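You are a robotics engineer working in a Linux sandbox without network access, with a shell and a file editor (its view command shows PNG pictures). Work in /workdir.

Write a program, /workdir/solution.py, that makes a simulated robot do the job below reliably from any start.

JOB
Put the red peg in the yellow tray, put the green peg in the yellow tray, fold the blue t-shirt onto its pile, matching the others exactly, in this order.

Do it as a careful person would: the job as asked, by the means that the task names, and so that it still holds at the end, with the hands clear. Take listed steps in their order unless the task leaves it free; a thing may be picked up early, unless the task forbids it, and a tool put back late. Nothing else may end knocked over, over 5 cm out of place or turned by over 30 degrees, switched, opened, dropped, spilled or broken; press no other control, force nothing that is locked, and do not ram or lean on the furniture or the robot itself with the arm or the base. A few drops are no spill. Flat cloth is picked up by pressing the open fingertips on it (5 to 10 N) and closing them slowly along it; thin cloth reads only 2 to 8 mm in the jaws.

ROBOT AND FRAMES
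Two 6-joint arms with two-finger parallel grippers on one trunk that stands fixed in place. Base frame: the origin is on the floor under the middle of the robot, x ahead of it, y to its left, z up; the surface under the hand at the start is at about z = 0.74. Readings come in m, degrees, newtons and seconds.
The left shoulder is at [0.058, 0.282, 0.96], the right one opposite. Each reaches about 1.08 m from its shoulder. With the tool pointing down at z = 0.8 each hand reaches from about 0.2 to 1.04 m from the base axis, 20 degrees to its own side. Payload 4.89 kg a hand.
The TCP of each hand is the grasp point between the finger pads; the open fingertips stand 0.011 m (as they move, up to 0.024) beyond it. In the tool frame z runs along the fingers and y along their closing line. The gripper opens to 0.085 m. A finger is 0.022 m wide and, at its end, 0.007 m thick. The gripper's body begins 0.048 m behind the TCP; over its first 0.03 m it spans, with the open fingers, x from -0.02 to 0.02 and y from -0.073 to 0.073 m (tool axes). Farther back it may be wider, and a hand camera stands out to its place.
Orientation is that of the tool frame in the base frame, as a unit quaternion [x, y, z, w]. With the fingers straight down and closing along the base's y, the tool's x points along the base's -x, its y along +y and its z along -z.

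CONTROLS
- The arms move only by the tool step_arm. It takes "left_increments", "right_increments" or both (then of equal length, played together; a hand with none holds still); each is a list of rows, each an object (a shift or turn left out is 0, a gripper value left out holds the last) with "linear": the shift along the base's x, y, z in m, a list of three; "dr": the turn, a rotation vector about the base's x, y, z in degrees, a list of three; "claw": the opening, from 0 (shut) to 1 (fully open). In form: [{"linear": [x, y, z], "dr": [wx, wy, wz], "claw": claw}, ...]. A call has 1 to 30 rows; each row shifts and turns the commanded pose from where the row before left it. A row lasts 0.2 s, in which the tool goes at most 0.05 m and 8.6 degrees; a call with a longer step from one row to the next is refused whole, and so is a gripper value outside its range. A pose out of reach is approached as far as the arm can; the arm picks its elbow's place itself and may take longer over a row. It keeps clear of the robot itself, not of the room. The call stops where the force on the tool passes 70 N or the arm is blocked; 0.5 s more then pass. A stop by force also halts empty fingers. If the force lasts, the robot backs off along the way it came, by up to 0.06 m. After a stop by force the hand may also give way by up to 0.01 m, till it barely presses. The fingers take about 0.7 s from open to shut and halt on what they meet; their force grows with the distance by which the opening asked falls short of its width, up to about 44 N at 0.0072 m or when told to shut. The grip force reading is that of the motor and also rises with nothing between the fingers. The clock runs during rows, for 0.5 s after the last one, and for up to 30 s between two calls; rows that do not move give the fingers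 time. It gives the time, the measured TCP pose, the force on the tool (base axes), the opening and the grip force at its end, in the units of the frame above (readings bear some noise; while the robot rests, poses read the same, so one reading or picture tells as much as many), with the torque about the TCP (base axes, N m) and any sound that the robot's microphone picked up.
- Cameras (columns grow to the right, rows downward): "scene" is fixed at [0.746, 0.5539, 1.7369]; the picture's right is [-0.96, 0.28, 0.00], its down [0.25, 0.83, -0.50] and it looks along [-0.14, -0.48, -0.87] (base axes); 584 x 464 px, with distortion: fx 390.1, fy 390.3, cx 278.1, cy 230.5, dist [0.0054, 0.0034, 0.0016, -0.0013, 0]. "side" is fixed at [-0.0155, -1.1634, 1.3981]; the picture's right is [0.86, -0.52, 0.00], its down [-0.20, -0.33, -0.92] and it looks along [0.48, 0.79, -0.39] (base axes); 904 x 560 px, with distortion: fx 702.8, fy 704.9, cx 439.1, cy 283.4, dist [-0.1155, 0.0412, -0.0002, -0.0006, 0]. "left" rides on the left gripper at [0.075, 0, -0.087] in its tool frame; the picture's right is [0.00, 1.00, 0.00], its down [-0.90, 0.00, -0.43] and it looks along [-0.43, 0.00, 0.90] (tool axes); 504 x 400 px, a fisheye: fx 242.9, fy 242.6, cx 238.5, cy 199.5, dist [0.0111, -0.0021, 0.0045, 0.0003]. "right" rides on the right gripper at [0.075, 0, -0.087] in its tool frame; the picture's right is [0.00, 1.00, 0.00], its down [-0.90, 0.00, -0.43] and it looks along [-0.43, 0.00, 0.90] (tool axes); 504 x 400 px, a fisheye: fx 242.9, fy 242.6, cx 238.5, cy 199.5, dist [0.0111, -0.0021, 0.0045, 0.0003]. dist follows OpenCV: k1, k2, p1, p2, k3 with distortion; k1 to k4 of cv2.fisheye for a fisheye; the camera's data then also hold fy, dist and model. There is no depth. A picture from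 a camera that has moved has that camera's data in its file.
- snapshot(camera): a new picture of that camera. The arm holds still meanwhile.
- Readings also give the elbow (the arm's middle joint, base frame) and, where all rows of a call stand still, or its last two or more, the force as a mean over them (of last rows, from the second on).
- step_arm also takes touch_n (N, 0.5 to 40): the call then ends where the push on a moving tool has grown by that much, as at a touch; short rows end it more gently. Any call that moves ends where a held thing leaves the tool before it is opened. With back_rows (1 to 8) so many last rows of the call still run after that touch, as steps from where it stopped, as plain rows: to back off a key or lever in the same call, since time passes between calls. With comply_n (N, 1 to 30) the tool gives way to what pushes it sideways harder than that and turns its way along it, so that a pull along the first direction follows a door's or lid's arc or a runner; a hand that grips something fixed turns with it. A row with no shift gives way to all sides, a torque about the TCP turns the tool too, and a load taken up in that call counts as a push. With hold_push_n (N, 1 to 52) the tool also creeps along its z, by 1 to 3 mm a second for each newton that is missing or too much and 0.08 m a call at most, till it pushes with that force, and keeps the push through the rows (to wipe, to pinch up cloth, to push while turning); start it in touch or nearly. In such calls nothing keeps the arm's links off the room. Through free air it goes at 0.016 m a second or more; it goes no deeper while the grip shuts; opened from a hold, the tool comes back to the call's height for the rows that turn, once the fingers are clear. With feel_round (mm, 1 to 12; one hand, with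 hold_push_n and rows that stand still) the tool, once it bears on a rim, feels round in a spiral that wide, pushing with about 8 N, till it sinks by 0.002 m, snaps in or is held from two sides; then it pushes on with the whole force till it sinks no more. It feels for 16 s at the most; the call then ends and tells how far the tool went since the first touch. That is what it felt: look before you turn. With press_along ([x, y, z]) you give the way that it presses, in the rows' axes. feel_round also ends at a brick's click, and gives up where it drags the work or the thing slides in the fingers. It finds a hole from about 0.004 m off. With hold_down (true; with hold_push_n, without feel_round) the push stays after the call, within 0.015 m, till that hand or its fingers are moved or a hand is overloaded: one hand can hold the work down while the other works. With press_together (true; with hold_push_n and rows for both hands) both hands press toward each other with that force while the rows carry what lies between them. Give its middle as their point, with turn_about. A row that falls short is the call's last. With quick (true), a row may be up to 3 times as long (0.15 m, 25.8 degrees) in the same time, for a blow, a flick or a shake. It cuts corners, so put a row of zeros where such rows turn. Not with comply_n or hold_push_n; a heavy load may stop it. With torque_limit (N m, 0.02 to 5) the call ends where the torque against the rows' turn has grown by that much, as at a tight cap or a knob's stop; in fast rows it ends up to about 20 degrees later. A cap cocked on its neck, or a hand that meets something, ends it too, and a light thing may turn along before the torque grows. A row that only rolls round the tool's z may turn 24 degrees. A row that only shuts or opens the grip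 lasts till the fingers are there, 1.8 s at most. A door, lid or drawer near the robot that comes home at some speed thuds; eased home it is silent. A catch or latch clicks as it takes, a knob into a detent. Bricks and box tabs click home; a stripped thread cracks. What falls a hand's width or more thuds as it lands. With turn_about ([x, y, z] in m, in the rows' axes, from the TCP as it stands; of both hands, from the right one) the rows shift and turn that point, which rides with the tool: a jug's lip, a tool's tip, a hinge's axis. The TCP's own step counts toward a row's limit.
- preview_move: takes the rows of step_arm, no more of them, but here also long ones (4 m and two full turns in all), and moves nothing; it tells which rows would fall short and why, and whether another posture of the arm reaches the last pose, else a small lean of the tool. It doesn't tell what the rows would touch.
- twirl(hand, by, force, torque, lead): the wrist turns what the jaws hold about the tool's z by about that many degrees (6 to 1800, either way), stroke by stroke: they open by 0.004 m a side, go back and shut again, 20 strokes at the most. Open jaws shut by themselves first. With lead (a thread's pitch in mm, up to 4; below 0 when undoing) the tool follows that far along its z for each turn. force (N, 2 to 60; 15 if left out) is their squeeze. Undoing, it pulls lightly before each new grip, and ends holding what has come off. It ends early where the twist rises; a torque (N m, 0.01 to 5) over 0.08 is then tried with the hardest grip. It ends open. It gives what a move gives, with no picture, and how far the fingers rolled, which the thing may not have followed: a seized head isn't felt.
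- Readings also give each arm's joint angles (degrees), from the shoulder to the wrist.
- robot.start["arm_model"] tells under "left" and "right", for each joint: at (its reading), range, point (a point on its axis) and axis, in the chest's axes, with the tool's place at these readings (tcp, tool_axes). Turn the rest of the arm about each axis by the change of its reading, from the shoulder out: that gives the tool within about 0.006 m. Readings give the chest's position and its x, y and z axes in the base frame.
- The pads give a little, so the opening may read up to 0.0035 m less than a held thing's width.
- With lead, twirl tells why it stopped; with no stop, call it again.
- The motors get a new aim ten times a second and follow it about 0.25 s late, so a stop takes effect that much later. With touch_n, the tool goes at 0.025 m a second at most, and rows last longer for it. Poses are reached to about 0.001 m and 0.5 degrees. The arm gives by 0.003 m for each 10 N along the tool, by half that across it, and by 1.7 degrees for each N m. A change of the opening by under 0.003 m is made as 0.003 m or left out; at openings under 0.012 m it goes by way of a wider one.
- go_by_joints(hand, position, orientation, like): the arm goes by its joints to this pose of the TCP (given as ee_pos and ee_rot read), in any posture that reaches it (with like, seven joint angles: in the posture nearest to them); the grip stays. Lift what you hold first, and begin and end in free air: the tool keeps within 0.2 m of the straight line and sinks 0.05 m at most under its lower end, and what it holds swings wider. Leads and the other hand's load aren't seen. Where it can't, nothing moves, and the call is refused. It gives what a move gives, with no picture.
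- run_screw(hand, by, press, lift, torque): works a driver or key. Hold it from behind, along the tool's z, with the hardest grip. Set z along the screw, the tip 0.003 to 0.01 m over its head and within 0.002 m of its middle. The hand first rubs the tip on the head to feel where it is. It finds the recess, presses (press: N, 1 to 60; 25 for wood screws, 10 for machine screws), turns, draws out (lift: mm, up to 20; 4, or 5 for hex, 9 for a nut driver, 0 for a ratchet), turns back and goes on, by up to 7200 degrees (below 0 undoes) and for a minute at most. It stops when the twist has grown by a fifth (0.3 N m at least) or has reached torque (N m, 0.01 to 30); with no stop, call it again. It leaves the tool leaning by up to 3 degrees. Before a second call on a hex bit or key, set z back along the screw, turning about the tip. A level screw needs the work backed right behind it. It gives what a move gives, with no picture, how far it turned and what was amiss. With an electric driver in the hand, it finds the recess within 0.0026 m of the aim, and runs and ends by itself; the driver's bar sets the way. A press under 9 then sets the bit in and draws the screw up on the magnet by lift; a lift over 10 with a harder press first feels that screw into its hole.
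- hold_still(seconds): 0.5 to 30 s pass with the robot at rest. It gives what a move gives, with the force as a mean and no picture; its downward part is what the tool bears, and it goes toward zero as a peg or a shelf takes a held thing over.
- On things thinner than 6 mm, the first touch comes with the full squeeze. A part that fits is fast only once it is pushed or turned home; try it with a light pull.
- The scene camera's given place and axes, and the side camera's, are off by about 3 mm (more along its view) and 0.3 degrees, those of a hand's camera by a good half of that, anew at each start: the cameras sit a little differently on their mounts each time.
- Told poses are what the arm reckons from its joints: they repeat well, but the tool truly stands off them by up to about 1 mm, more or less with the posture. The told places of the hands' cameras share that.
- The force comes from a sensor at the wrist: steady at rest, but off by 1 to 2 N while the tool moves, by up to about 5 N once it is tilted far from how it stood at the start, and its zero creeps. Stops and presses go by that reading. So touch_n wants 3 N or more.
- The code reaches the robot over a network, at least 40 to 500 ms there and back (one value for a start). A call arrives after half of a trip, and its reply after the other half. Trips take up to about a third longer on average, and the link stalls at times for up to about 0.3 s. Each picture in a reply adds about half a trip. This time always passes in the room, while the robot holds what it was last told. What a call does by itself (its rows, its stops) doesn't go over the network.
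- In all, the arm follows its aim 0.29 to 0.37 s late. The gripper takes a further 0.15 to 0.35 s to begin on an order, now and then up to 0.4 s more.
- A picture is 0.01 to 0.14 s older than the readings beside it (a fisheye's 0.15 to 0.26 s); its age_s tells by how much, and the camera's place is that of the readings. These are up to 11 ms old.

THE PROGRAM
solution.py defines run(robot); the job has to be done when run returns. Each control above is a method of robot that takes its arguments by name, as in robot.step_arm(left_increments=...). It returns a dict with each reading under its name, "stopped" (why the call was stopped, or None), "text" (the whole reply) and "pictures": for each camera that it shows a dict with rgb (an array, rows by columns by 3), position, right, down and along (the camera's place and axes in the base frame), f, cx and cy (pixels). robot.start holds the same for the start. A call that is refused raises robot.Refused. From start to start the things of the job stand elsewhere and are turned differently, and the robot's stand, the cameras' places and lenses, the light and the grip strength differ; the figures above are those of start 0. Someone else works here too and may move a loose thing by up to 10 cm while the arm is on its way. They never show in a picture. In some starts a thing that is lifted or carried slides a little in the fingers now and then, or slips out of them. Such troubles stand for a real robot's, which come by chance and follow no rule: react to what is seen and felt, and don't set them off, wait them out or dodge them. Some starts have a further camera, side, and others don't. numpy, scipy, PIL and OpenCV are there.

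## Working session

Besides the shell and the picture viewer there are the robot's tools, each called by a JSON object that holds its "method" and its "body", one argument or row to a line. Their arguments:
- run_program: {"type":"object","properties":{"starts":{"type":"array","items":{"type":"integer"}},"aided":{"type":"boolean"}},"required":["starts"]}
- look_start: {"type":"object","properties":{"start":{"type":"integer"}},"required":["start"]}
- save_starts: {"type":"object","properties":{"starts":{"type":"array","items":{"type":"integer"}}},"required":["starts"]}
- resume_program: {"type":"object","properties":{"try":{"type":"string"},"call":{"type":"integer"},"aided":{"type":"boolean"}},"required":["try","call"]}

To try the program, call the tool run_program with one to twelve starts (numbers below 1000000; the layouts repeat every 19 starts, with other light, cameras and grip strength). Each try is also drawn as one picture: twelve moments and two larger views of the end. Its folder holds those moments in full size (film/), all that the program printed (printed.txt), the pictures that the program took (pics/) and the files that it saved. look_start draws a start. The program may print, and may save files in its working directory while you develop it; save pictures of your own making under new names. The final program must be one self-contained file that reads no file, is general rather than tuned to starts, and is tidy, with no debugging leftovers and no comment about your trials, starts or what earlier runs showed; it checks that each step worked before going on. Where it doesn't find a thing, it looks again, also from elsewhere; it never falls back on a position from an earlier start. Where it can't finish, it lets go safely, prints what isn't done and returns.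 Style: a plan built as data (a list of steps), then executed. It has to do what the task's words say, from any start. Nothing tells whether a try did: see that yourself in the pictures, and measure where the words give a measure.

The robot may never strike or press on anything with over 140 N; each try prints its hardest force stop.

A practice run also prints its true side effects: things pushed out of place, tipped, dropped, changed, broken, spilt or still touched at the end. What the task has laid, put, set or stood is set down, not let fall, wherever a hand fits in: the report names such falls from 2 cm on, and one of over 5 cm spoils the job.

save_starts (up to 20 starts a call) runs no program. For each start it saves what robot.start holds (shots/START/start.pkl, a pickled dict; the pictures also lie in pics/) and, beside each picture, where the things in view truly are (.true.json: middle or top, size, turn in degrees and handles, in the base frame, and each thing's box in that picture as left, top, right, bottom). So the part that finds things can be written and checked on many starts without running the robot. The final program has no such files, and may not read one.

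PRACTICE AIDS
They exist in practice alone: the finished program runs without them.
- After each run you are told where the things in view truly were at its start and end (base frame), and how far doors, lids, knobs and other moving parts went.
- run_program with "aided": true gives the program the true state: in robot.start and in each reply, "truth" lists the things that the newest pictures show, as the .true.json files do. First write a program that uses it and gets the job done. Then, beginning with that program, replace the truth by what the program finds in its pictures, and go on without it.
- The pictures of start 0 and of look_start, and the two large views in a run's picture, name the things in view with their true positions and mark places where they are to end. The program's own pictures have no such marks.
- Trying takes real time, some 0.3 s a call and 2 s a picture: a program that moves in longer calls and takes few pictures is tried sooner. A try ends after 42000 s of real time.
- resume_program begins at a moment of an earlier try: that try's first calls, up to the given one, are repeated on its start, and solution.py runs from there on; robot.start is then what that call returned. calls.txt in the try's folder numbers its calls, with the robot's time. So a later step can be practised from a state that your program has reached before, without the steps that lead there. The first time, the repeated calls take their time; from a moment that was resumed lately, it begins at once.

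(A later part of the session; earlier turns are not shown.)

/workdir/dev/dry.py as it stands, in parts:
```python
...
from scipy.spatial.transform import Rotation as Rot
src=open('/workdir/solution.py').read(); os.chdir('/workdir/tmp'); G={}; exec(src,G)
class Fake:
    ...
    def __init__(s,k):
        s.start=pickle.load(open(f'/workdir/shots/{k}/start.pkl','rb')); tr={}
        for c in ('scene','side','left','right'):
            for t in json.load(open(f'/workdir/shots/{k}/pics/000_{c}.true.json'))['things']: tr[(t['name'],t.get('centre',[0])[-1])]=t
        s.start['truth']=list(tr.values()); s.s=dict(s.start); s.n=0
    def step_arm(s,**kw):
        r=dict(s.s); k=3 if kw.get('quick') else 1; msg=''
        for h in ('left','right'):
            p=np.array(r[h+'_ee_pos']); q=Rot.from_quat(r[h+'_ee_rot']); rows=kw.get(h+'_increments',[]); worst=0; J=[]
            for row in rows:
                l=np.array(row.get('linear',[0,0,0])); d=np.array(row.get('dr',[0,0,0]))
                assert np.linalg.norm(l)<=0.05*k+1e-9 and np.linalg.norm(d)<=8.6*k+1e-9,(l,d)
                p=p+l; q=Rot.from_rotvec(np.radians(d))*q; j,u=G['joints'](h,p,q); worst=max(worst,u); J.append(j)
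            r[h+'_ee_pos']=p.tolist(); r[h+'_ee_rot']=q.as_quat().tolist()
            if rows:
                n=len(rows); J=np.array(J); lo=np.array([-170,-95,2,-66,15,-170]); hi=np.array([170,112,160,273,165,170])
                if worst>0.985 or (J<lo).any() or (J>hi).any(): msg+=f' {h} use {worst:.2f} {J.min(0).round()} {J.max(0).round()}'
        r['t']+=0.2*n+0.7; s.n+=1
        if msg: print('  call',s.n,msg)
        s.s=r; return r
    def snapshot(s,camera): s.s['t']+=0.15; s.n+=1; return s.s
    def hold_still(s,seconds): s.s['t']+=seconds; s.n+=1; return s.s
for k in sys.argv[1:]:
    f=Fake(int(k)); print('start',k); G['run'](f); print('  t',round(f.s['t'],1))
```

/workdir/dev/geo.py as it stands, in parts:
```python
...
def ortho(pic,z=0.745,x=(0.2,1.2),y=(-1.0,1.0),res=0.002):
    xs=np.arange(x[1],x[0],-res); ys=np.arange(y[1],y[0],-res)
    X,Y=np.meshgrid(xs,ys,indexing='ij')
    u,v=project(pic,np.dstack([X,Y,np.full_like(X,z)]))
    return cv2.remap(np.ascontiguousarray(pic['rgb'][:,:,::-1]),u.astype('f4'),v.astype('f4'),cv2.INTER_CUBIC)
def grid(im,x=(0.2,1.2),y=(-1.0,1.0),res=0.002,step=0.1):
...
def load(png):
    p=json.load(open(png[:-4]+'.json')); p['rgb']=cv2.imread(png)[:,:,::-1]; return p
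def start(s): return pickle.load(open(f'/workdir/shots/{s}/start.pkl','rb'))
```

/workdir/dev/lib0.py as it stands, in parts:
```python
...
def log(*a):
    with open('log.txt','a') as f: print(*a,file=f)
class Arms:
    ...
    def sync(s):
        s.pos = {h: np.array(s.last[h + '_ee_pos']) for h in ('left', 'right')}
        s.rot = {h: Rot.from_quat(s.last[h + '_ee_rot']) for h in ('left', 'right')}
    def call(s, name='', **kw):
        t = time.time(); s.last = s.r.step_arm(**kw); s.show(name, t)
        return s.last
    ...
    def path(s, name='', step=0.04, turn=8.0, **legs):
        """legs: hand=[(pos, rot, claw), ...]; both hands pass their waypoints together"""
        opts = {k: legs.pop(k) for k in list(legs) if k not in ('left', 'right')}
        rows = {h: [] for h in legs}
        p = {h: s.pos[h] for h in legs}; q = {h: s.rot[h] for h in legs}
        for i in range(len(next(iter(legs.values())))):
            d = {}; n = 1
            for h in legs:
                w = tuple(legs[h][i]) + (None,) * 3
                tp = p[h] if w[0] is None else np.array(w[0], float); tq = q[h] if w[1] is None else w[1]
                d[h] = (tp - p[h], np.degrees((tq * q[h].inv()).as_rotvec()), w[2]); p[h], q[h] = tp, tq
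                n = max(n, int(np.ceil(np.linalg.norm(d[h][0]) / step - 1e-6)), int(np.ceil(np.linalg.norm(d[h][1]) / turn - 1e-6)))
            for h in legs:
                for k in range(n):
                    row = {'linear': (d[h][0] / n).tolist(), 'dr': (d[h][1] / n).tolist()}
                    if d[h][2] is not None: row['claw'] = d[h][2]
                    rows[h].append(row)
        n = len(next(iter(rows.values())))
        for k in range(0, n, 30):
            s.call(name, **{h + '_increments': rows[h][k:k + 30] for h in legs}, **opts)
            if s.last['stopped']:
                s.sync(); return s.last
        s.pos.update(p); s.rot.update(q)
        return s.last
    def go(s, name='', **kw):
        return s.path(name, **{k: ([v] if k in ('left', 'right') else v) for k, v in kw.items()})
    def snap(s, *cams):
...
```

```bash
cd /workdir; cat > dev/sheet.py <<'E'
"""sheet.py out cols width file... : contact sheet"""
import sys, cv2, numpy as np
def sheet(out, ims, cols, w, labels=None):
    t=[]
    h=int(w*ims[0].shape[0]/ims[0].shape[1])
    for i,im in enumerate(ims):
        k=min(w/im.shape[1],h/im.shape[0]); r=cv2.resize(im,None,fx=k,fy=k,interpolation=cv2.INTER_AREA if k<1 else cv2.INTER_CUBIC)[:h,:w]
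        c=np.zeros((h,w,3),'u1'); c[:r.shape[0],:r.shape[1]]=r
        if labels: cv2.putText(c,labels[i],(3,h-5),0,0.45,(0,0,0),3); cv2.putText(c,labels[i],(3,h-5),0,0.45,(0,255,255),1)
        t.append(c)
    while len(t)%cols: t.append(t[0]*0)
    cv2.imwrite(out,np.vstack([np.hstack(t[i:i+cols]) for i in range(0,len(t),cols)]))
if __name__=='__main__':
    f=sys.argv[4:]; sheet(sys.argv[1],[cv2.imread(x) for x in f],int(sys.argv[2]),int(sys.argv[3]),[x.replace('runs/','').replace('/pics','').replace('start','s').replace('.png','') for x in f])
E
for s in 0 7 14 9 4 12; do echo "== $s"; grep -v "^     T\|snap\|use" runs/005_start$s/log.txt | paste - - - | sed 's/ pics=\[\]//; s/stop=None//; s/  */ /g' | awk '{print $1,$2,$3,$7,$10,$11,$13,$15,"|",$19,$22,$23,$25,$27,$28}' | tr -d '\t'; done; python3 dev/sheet.py tmp/a.png 4 450 $(for s in 0 7 14 9 4 12; do ls runs/005_start$s/pics/*side.png | sed -n 2p;  ls runs/005_start$s/pics/*side.png | tail -3|head -2; ls runs/005_start$s/pics/*side.png | tail -1; done)
```

```text
== 0
[above] t=2.2 wall=6.4 0.8199] 0.1, 0.2] 0.0396 0.1 | 0.8208] 0.3, -0.1] 0.04 0.1 
[down] t=4.1 wall=45.3 0.7654] 0.4, 6.7] 0.04 0.6 | 0.7646] -0.4, 5.5] 0.0404 0.4 
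[shut] t=8.6 wall=310.3 0.7671] -4.1, 6.5] 0.0036 43.4 | 0.7667] 2.5, 4.4] 0.0036 35.4 
[lift] t=13.1 wall=234.4 1.5018] -0.6, -0.4] 0.0032 44.0 | 1.5012] 2.4, -1.5] 0.0036 35.8 
[shake] t=16.2 wall=123.2 1.5018] -0.7, -0.3] 0.0032 44.2 | 1.501] 2.4, -0.7] 0.0036 35.5 
[lay] t=19.3 wall=137.5 1.4742] -2.4, 0.2] 0.0032 43.7 | 1.4769] 1.6, -1.0] 0.0036 34.9 
[lay] t=21.3 wall=85.0 1.3141] -0.9, 0.1] 0.0032 44.1 | 1.3164] 2.0, 0.2] 0.0036 35.0 
[open] t=23.2 wall=75.9 1.3139] -0.8, 0.8] 0.0424 0.0 | 1.3165] 2.3, 1.0] 0.0424 0.0 
[up] t=25.5 wall=59.7 1.5576] -1.5, 0.1] 0.0848 0.0 | 1.5525] 0.6, 0.6] 0.0848 0.0 
== 7
[above] t=3.9 wall=12.0 0.8198] 0.6, -0.2] 0.0397 0.1 | 0.8204] 0.4, -0.5] 0.0399 0.1 
[down] t=5.5 wall=50.9 0.7653] 0.5, 4.7] 0.0397 0.2 | 0.7649] -0.2, 4.1] 0.0403 0.0 
[shut] t=9.0 wall=241.9 0.7671] -0.6, 5.9] 0.0032 33.0 | 0.7664] 0.1, 4.6] 0.0032 32.1 
[lift] t=13.2 wall=234.1 1.5021] 1.8, -1.5] 0.0032 32.7 | 1.5012] 1.0, -3.1] 0.0032 32.0 
[shake] t=16.3 wall=124.2 1.5025] 1.4, -1.2] 0.0032 32.5 | 1.5017] 0.9, -3.2] 0.0032 32.6 
[lay] t=24.2 wall=331.9 0.8733] 0.6, -0.6] 0.0032 33.1 | 0.8734] 0.7, -1.9] 0.0032 32.0 
[lay] t=26.1 wall=89.1 0.7768] 1.1, 0.0] 0.0032 32.7 | 0.7763] 0.5, -1.8] 0.0032 32.5 
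[open] t=27.7 wall=67.1 0.7773] 0.8, 1.3] 0.042 0.1 | 0.7769] 0.2, -0.8] 0.0428 0.0 
[up] t=31.1 wall=37.4 1.2507] 0.4, -0.5] 0.0848 0.1 | 1.2506] 0.1, -0.2] 0.0853 0.1 
== 14
[above] t=3.4 wall=10.5 0.8206] 0.3, 0.3] 0.0405 0.0 | 0.8199] 0.4, 0.4] 0.0405 0.0 
[down] t=5.0 wall=53.5 0.7651] -0.1, 3.2] 0.0405 0.6 | 0.7653] -0.1, 5.5] 0.0408 0.2 
[shut] t=6.5 wall=120.6 0.7665] -1.6, 6.4] 0.0035 20.6 | 0.7672] 2.7, 9.3] 0.0053 21.0 
[lift] t=11.8 wall=300.6 1.4999] -1.4, -2.6] 0.0035 21.1 | 1.5] 1.4, 0.5] 0.0047 20.7 
[shake] t=14.8 wall=118.1 1.4992] -1.4, -2.4] 0.0035 20.8 | 1.499] 1.1, 0.0] 0.0047 20.1 
[lay] t=21.7 wall=352.8 0.8251] -0.7, 0.0] 0.0032 19.9 | 0.8246] -0.2, 1.2] 0.0045 20.8 
[lay] t=22.8 wall=63.5 0.7757] -0.6, 0.3] 0.0032 20.3 | 0.7762] -0.6, 2.4] 0.0045 21.0 
[open] t=24.4 wall=89.9 0.776] -0.3, 0.6] 0.042 0.0 | 0.7758] 0.5, 2.7] 0.0428 0.1 
[up] t=28.1 wall=63.0 1.2495] 0.0, 0.0] 0.0853 0.1 | 1.2491] -0.2, 0.1] 0.0853 0.0 
== 9
[above] t=2.3 wall=6.7 0.8201] 0.2, -0.1] 0.04 0.0 | 0.8202] -0.2, 0.3] 0.04 0.0 
[down] t=4.5 wall=24.9 0.7721] 0.4, 0.2] 0.04 0.1 | 0.7722] -0.3, 0.5] 0.04 0.1 
[press] t=12.8 wall=585.4 0.7666] -0.3, 7.2] 0.0048 3.3 | 0.7665] 0.9, 6.4] 0.0056 4.5 
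[lift] t=18.0 wall=264.0 1.4959] -1.0, -0.6] 0.0039 2.4 | 1.4954] 1.1, -1.1] 0.0048 2.5 
[shake] t=21.7 wall=118.9 1.4958] -1.2, -0.8] 0.0039 2.1 | 1.4954] 1.5, -0.5] 0.0048 2.4 
[lay] t=29.5 wall=204.6 0.8163] 0.1, -0.2] 0.0028 20.9 | 0.8162] 0.1, 0.1] 0.0048 2.6 
[lay] t=30.9 wall=32.7 0.7725] -0.1, 3.0] 0.0028 21.4 | 0.7712] 0.0, 0.0] 0.0048 2.2 
[open] t=33.5 wall=50.1 0.7715] 0.5, 0.2] 0.0428 0.0 | 0.7711] -0.3, -0.1] 0.0428 0.1 
[up] t=36.7 wall=48.1 1.2457] 0.4, -0.1] 0.0851 0.0 | 1.2458] 0.0, -0.2] 0.0851 0.0 
== 4
[above] t=2.5 wall=7.7 0.8197] 1.0, 0.2] 0.0404 0.0 | 0.9502] -0.4, -0.2] 0.0304 0.0 
[down] t=4.0 wall=37.8 0.7646] -0.4, 5.6] 0.0404 0.1 | 0.9504] 0.0, -0.4] 0.0304 0.0 
[shut] t=7.1 wall=208.0 0.7665] -0.2, 7.1] 0.0032 38.5 | 0.9504] -0.3, -0.5] 0.0304 0.1 
[aside] t=8.0 wall=70.1 0.7811] -0.5, -0.5] 0.0032 38.4 | 0.9502] -0.1, -0.3] 0.0304 0.0 
[above] t=9.9 wall=103.5 0.7813] -0.4, -0.1] 0.0032 37.6 | 0.8304] -0.2, 0.1] 0.0304 0.1 
[down] t=11.2 wall=62.6 0.7812] -0.1, 0.2] 0.0032 38.2 | 0.7857] -0.5, 0.6] 0.0304 0.0 
[press] t=14.7 wall=208.7 0.7813] -0.4, 0.2] 0.0032 37.2 | 0.773] 1.2, 5.0] 0.0016 38.0 
[lift] t=19.4 wall=227.4 1.3795] -0.9, 0.3] 0.0032 38.3 | 1.3787] 0.2, -1.1] 0.0016 37.5 
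[lay] t=25.4 wall=261.7 0.7807] -0.2, 2.3] 0.0032 37.9 | 0.7785] 0.3, -0.1] 0.0016 37.6 
[open] t=27.4 wall=57.8 0.7803] -0.3, 2.0] 0.042 0.0 | 0.7787] -0.2, 0.2] 0.0424 0.0 
[up] t=30.9 wall=38.2 1.2498] 0.1, -0.2] 0.0852 0.0 | 1.248] -0.7, -0.3] 0.0848 0.0 
== 12
[above] t=2.7 wall=7.7 0.8193] -0.2, 0.5] 0.04 0.2 | 0.82] 0.3, 0.5] 0.0403 0.0 
[down] t=4.9 wall=44.5 0.7648] 0.5, 8.2] 0.04 0.6 | 0.7648] 0.4, 3.9] 0.0403 0.1 
[shut] t=7.6 wall=175.4 0.7665] -2.2, 8.9] 0.0036 28.2 | 0.7659] 2.4, 9.2] 0.0036 27.9 
[lift] t=12.6 wall=251.1 1.4996] 0.2, -2.8] 0.0036 28.2 | 1.5002] 5.2, -0.2] 0.0036 27.7 
[swing] t=15.1 wall=79.8 1.5003] -0.2, -2.4] 0.0036 28.3 | 1.5006] 4.4, 0.4] 0.0036 27.4 
[back] t=21.8 wall=143.9 1.4486] -0.1, -2.1] 0.0036 27.5 | 1.4484] 4.3, 0.0] 0.0036 27.9 
[fling] t=25.2 wall=166.3 0.7791] -0.1, -1.5] 0.0032 28.2 | 0.7784] 3.9, 0.9] 0.0036 28.5 
[open] t=27.2 wall=77.8 0.779] -0.3, -1.7] 0.0425 0.1 | 0.7782] 3.6, 0.4] 0.0425 0.0 
[up] t=30.3 wall=76.5 1.25] 0.0, -0.5] 0.0853 0.1 | 1.2499] 0.7, -0.3] 0.085 0.1 
```

View /workdir/tmp/a.png

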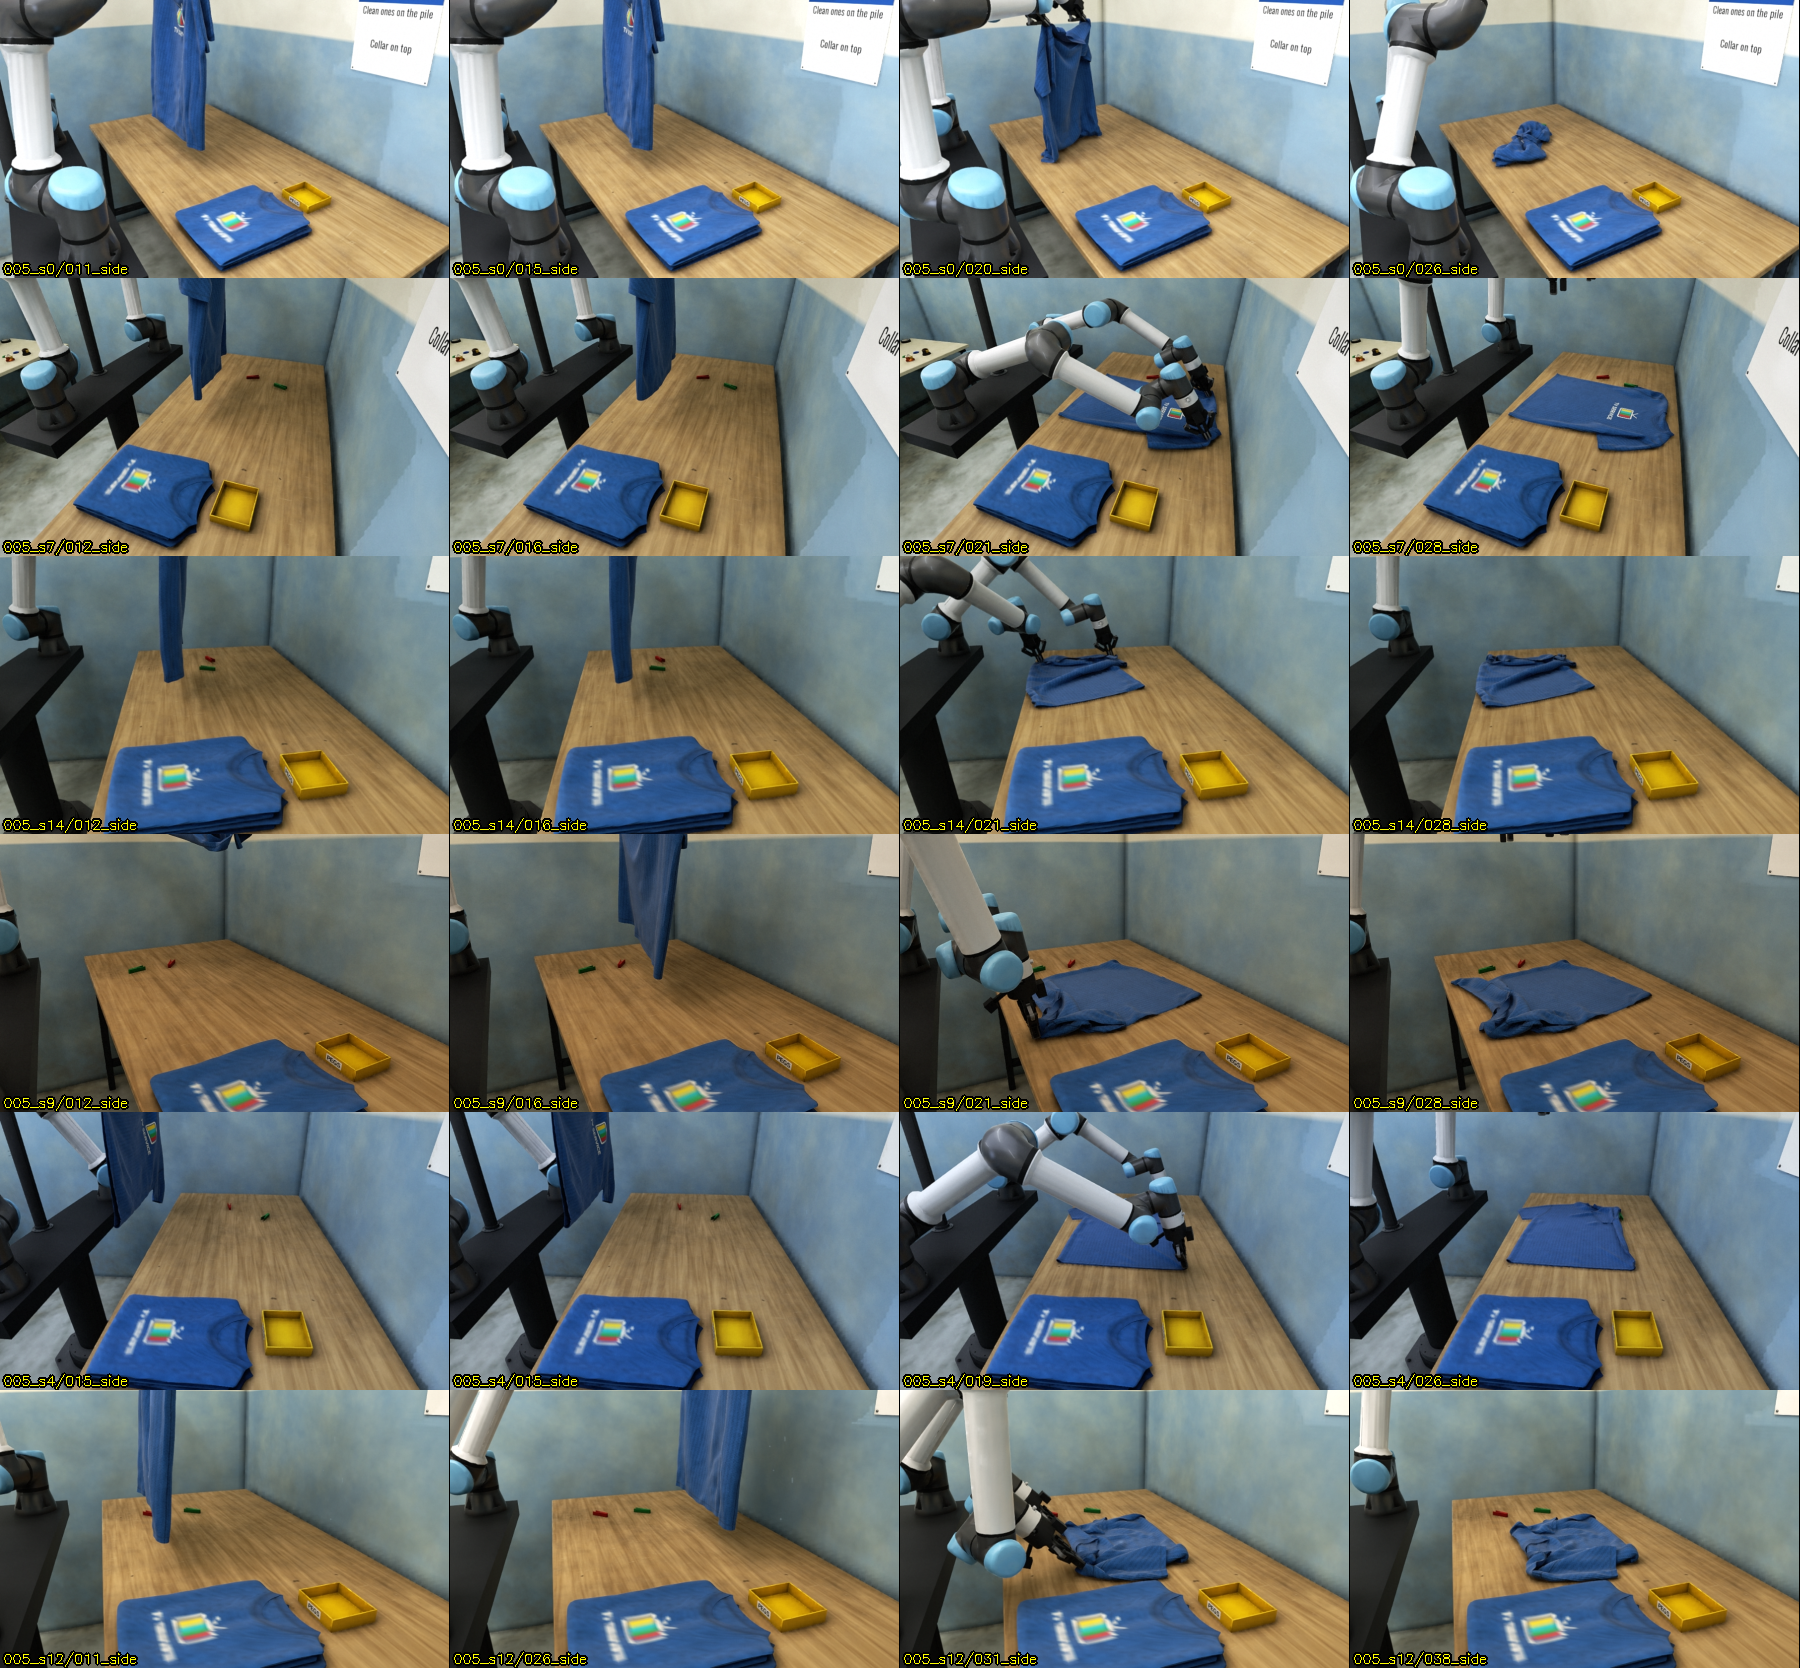

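```bash
cd /workdir; grep -h "stop=[^N]" runs/005_start*/log.txt | cut -c1-330; grep -A32 "^\[swing" runs/005_start12/log.txt | grep "  T" | cut -c1-62; sed -n 11,26p runs/005_start12/calls.txt | tr '\n' ';'; python3 - <<'E'
import sys,glob; sys.path.insert(0,'dev')
from geo import *; from sheet import sheet
ims=[]
for s in (7,4,14,9):
    f=sorted(glob.glob(f'runs/005_start{s}/pics/*_{"left" if s!=7 else "right"}.png'))[-1]
    k=dict(x=(0.28,1.13),y=(-0.4,0.6),res=0.00115)
    ims.append(grid(np.clip(ortho(load(f),0.743,**k)*1.25,0,255).astype('u1'),**k))
sheet('tmp/a.png',ims,2,870)
E
```

```text
     T [[0.911, 0.233, 0.911], [0.891, -0.196, 0.856], [0.852,
     T [[0.832, 0.248, 0.897], [0.799, -0.189, 0.843], [0.843,
     T [[0.732, 0.25, 0.899], [0.703, -0.174, 0.849], [0.856, 
     T [[0.7, 0.244, 0.901], [0.665, -0.182, 0.854], [0.858, -
     T [[0.752, 0.217, 0.894], [0.729, -0.187, 0.845], [0.839,
     T [[0.809, 0.202, 0.893], [0.799, -0.178, 0.844], [0.845,
     T [[0.835, 0.226, 0.896], [0.809, -0.195, 0.845], [0.847,
     T [[0.811, 0.244, 0.896], [0.77, -0.193, 0.844], [0.85, -
     T [[0.773, 0.248, 0.896], [0.733, -0.185, 0.845], [0.852,
     T [[0.762, 0.248, 0.896], [0.726, -0.189, 0.845], [0.849,
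     T [[0.773, 0.241, 0.895], [0.751, -0.192, 0.844], [0.847,
     T [[0.79, 0.231, 0.894], [0.772, -0.191, 0.844], [0.847, 
     T [[0.8, 0.231, 0.895], [0.773, -0.194, 0.844], [0.849, -
     T [[0.441, 0.23, 0.845], [0.413, -0.189, 0.793], [0.457, 
11 13.3 s snapshot;12 15.1 s step_arm;13 15.3 s snapshot;14 15.5 s snapshot;15 15.8 s snapshot;16 16.1 s snapshot;17 16.3 s snapshot;18 16.6 s snapshot;19 16.8 s snapshot;20 17.1 s snapshot;21 17.3 s snapshot;22 17.6 s snapshot;23 17.8 s snapshot;24 18.1 s snapshot;25 21.8 s step_arm;26 25.2 s step_arm;
```

View /workdir/tmp/a.png

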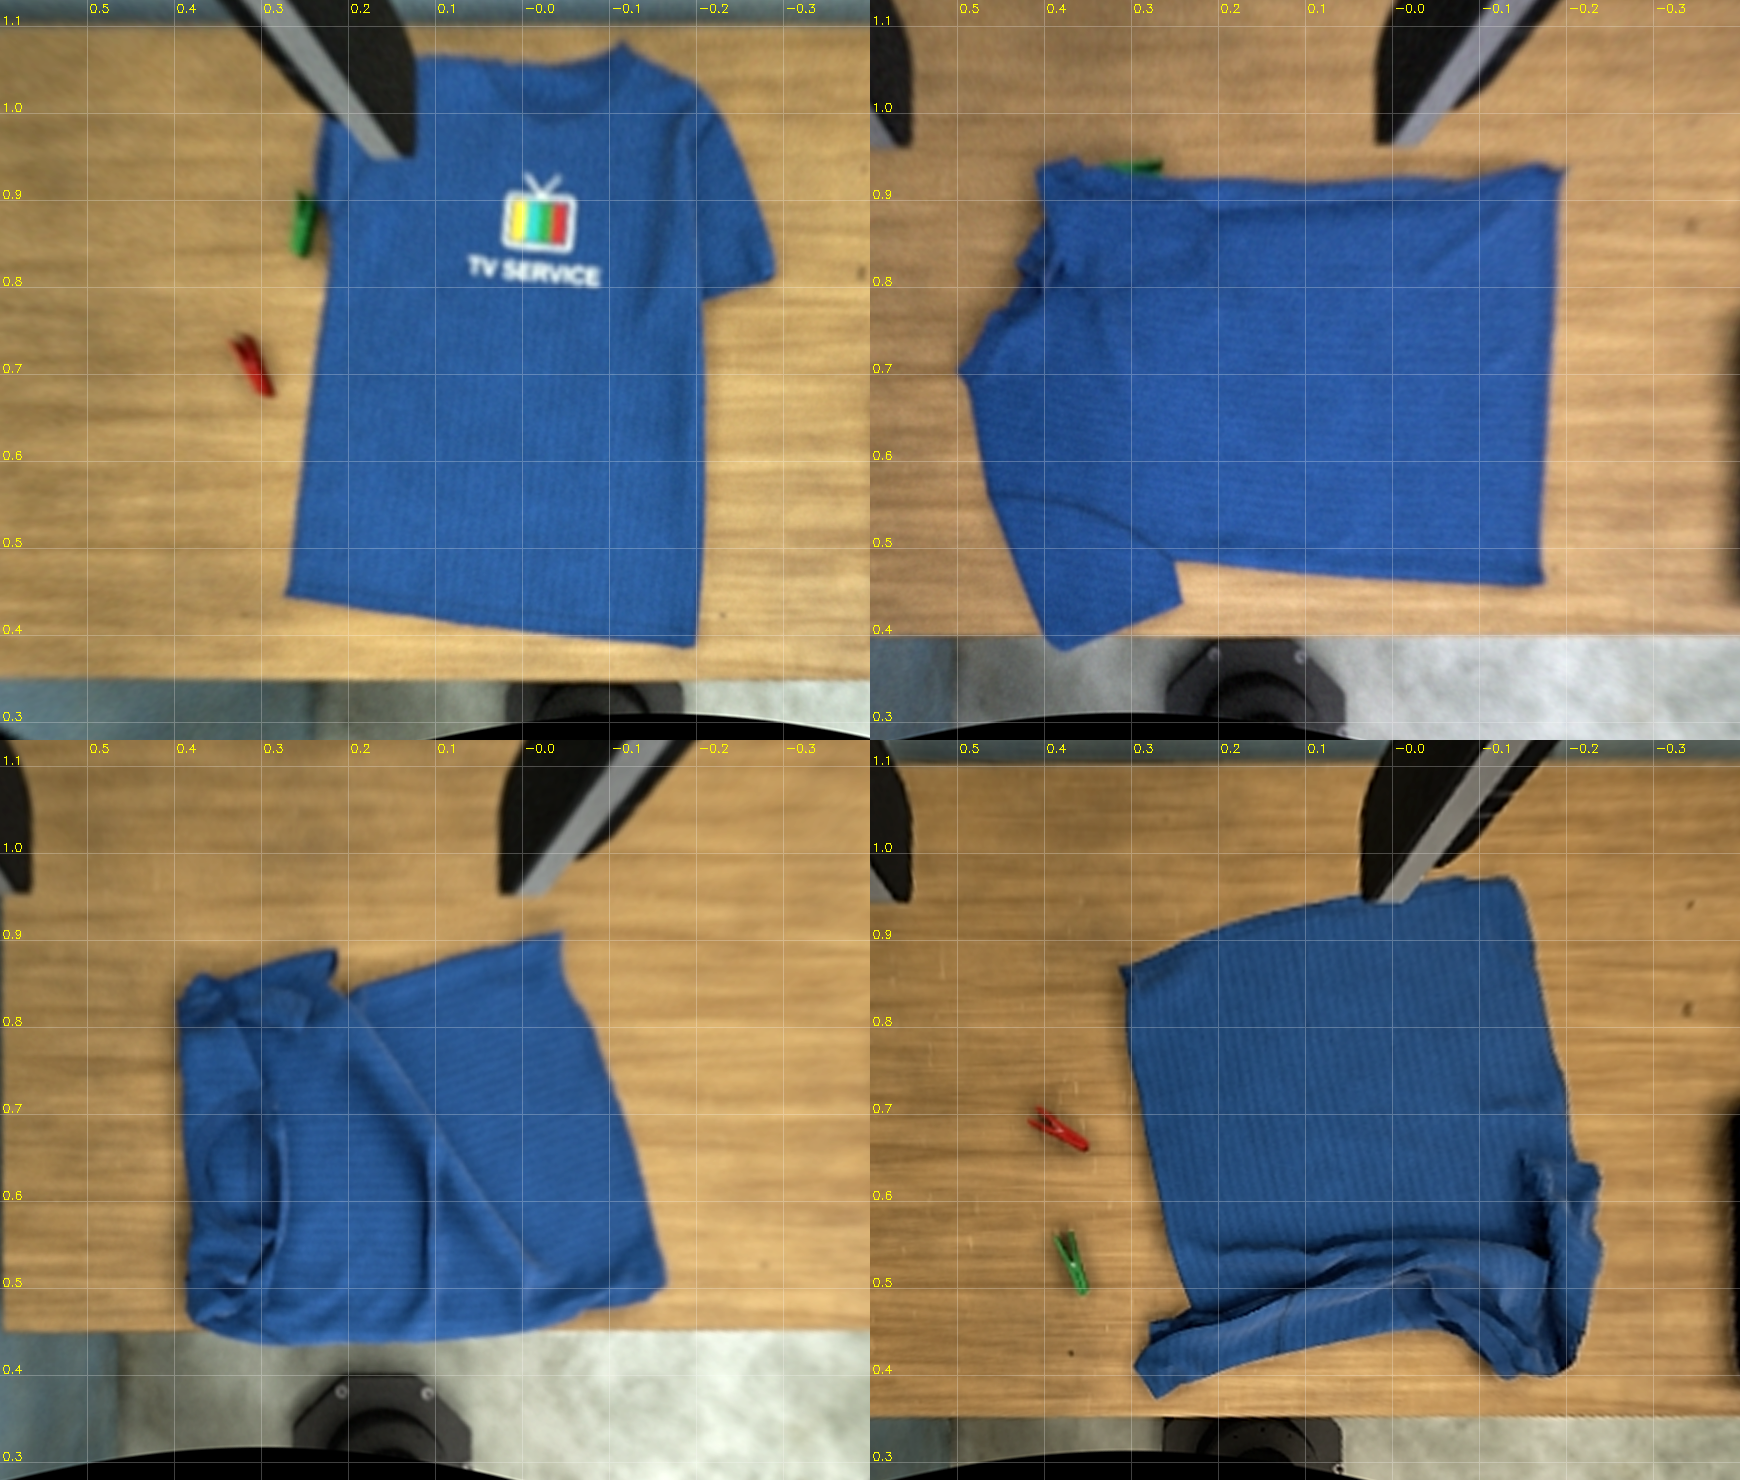

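```bash
cd /workdir
cat > dev/kin.py <<'E'
def chain(hand, pos, rot):
    m = 1.0 if hand == 'left' else -1.0
    R = rot.as_matrix(); z = R[:, 2]; base = np.array([0.06, 0.42 * m, 0.96]); pos = np.asarray(pos, float)
    w = pos - 0.242 * z - base
    r = np.hypot(w[0], w[1])
    head = np.arctan2(w[1], w[0]) + m * np.arcsin(min(0.134 / r, 1))
    out = np.array([np.cos(head), np.sin(head), 0]); lat = np.array([-out[1], out[0], 0])
    a = np.cross(z, lat); a /= np.linalg.norm(a)
    v = w - 0.1 * a; d = np.hypot(v @ out, v[2]); use = d / 0.817
    el = np.arccos(np.clip((d * d - 0.425 ** 2 - 0.392 ** 2) / (2 * 0.425 * 0.392), -1, 1))
    sh = np.arctan2(v @ out, v[2]) - np.arctan2(0.392 * np.sin(el), 0.425 + 0.392 * np.cos(el))
    w1 = sh + el - np.arctan2(-a[2], a @ out)
    w2 = np.arccos(-m * z @ lat)
    w3 = -m * np.arctan2(R[:, 1] @ a, -R[:, 0] @ a)
    inn = -m * lat; E = base + 0.425 * (np.sin(sh) * out + np.cos(sh) * np.array([0, 0, 1.0])); V = base + v; W = base + w
    caps = [(base, base + 0.16 * inn, 0.062), (base + 0.138 * inn, E + 0.138 * inn, 0.052), (E + 0.15 * inn, E + 0.01 * inn, 0.06),
            (E + 0.007 * inn, V - 0.127 * inn, 0.042), (V - 0.15 * inn, V, 0.042), (V - 0.025 * a, W, 0.042), (W - 0.025 * z, pos - 0.09 * z, 0.045),
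            (pos - 0.09 * z, pos, 0.025), (pos - 0.1 * z, pos - 0.095 * z + 0.085 * R[:, 0], 0.025)]
    return np.degrees([-m * head, sh, el, w1, w2, w3]), use, caps
def joints(hand, pos, rot):
    return chain(hand, pos, rot)[:2]
def beads(caps):
    t = np.linspace(0, 1, 12)[:, None]
    return np.vstack([a + t * (b - a) for a, b, r in caps]), np.repeat([c[2] for c in caps], 12)
def clearance(L, R):
    p, r = beads(chain('left', *L)[2]); q, s = beads(chain('right', *R)[2])
    d = np.linalg.norm(p[:, None] - q[None], axis=2) - r[:, None] - s[None]
    i, j = np.unravel_index(d.argmin(), d.shape)
    return d.min(), (i // 12, j // 12), (p[:, 1] + r).max()
E
python3 - <<'E'
s=open('/workdir/dev/dry.py').read()
a=s.index("    def step_arm"); b=s.index("    def snapshot")
s=s[:a]+'''    def step_arm(s,**kw):
        r=dict(s.s); k=3 if kw.get('quick') else 1; H=('left','right')
        p={h:np.array(r[h+'_ee_pos']) for h in H}; q={h:Rot.from_quat(r[h+'_ee_rot']) for h in H}
        n=max(len(kw.get(h+'_increments',[])) for h in H); J={h:[] for h in H}; U={h:0 for h in H}; C=[]
        for i in range(n):
            for h in H:
                row=kw[h+'_increments'][i] if h+'_increments' in kw else {}
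                l=np.array(row.get('linear',[0,0,0])); d=np.array(row.get('dr',[0,0,0]))
                assert np.linalg.norm(l)<=0.05*k+1e-9 and np.linalg.norm(d)<=8.6*k+1e-9,(l,d)
                p[h]=p[h]+l; q[h]=Rot.from_rotvec(np.radians(d))*q[h]; j,u=G['joints'](h,p[h],q[h]); U[h]=max(U[h],u); J[h].append(j)
            C.append(G['clearance']((p['left'],q['left']),(p['right'],q['right'])))
        msg=''
        for h in H:
            r[h+'_ee_pos']=p[h].tolist(); r[h+'_ee_rot']=q[h].as_quat().tolist()
            j=np.array(J[h]); lo=np.array([-170,-95,2,-66,15,-170]); hi=np.array([170,112,158,273,165,170])
            if U[h]>0.985 or (j<lo).any() or (j>hi).any(): msg+=f' {h} use {U[h]:.2f} {j.min(0).round()} {j.max(0).round()}'
        c=min(C,key=lambda c:c[0]); y=max(c[2] for c in C)
        if c[0]<0.05: msg+=f' clear {c[0]:.3f} {int(c[1][0]),int(c[1][1])}'
        if y>s.YL-0.02: msg+=f' wall {y-s.YL:.3f}'
        r['t']+=0.2*n+0.7; s.n+=1
        if msg: print('  call',s.n,G.get('LAST',''),msg)
        s.s=r; return r
'''+s[b:]
s=s.replace("s.s=dict(s.start); s.n=0","s.s=dict(s.start); s.n=0; s.YL=[t for t in s.start['truth'] if t['name']=='peg tray'][0]['top'][1]+1.19")
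s=s.replace("G={}; exec","G={'DRY':True}; exec")
open('/workdir/dev/dry.py','w').write(s)
s=open('/workdir/dev/lib0.py').read()
s=s.replace("        t = time.time(); s.last","        globals()['LAST'] = name\n        t = time.time(); s.last")
s=s.replace("        s.pos.update(p); s.rot.update(q)\n","""        s.pos.update(p); s.rot.update(q)
        if max(np.linalg.norm(p[h] - s.last[h + '_ee_pos']) for h in legs) > 0.012:
            log('   SHORT', {h: (p[h] - s.last[h + '_ee_pos']).round(3) for h in legs}, s.last['text'].split('chest axes')[-1][50:]); s.sync()
""")
open('/workdir/dev/lib0.py','w').write(s)
E
cat dev/lib0.py dev/kin.py dev/e3.py > solution.py; python3 dev/dry.py 0 7 14 9 4 12
```

```text
start 0
  call 15 lay  clear -0.035 (5, 7)
  t 27.1
start 7
  call 1 above  wall 0.000
  t 28.1
start 14
  t 25.9
start 9
  call 15 lay  right use 0.99 [ 10.   7.  16. 111.  93.   3.] [ 19.  42. 134. 157. 105.  17.]
  t 25.1
start 4
  call 7 down  clear 0.045 (8, 6)
  call 8 press  clear 0.045 (8, 6)
  t 26.9
start 12
  call 12 swing  left use 0.99 [ 14.   6.  18.  98. 100.   9.] [ 18.  31.  54. 108. 104.  12.] right use 0.99 [ 14.   6.  18.  98. 100.   9.] [ 18.  31.  54. 108. 104.  12.]
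  t 22.8
```

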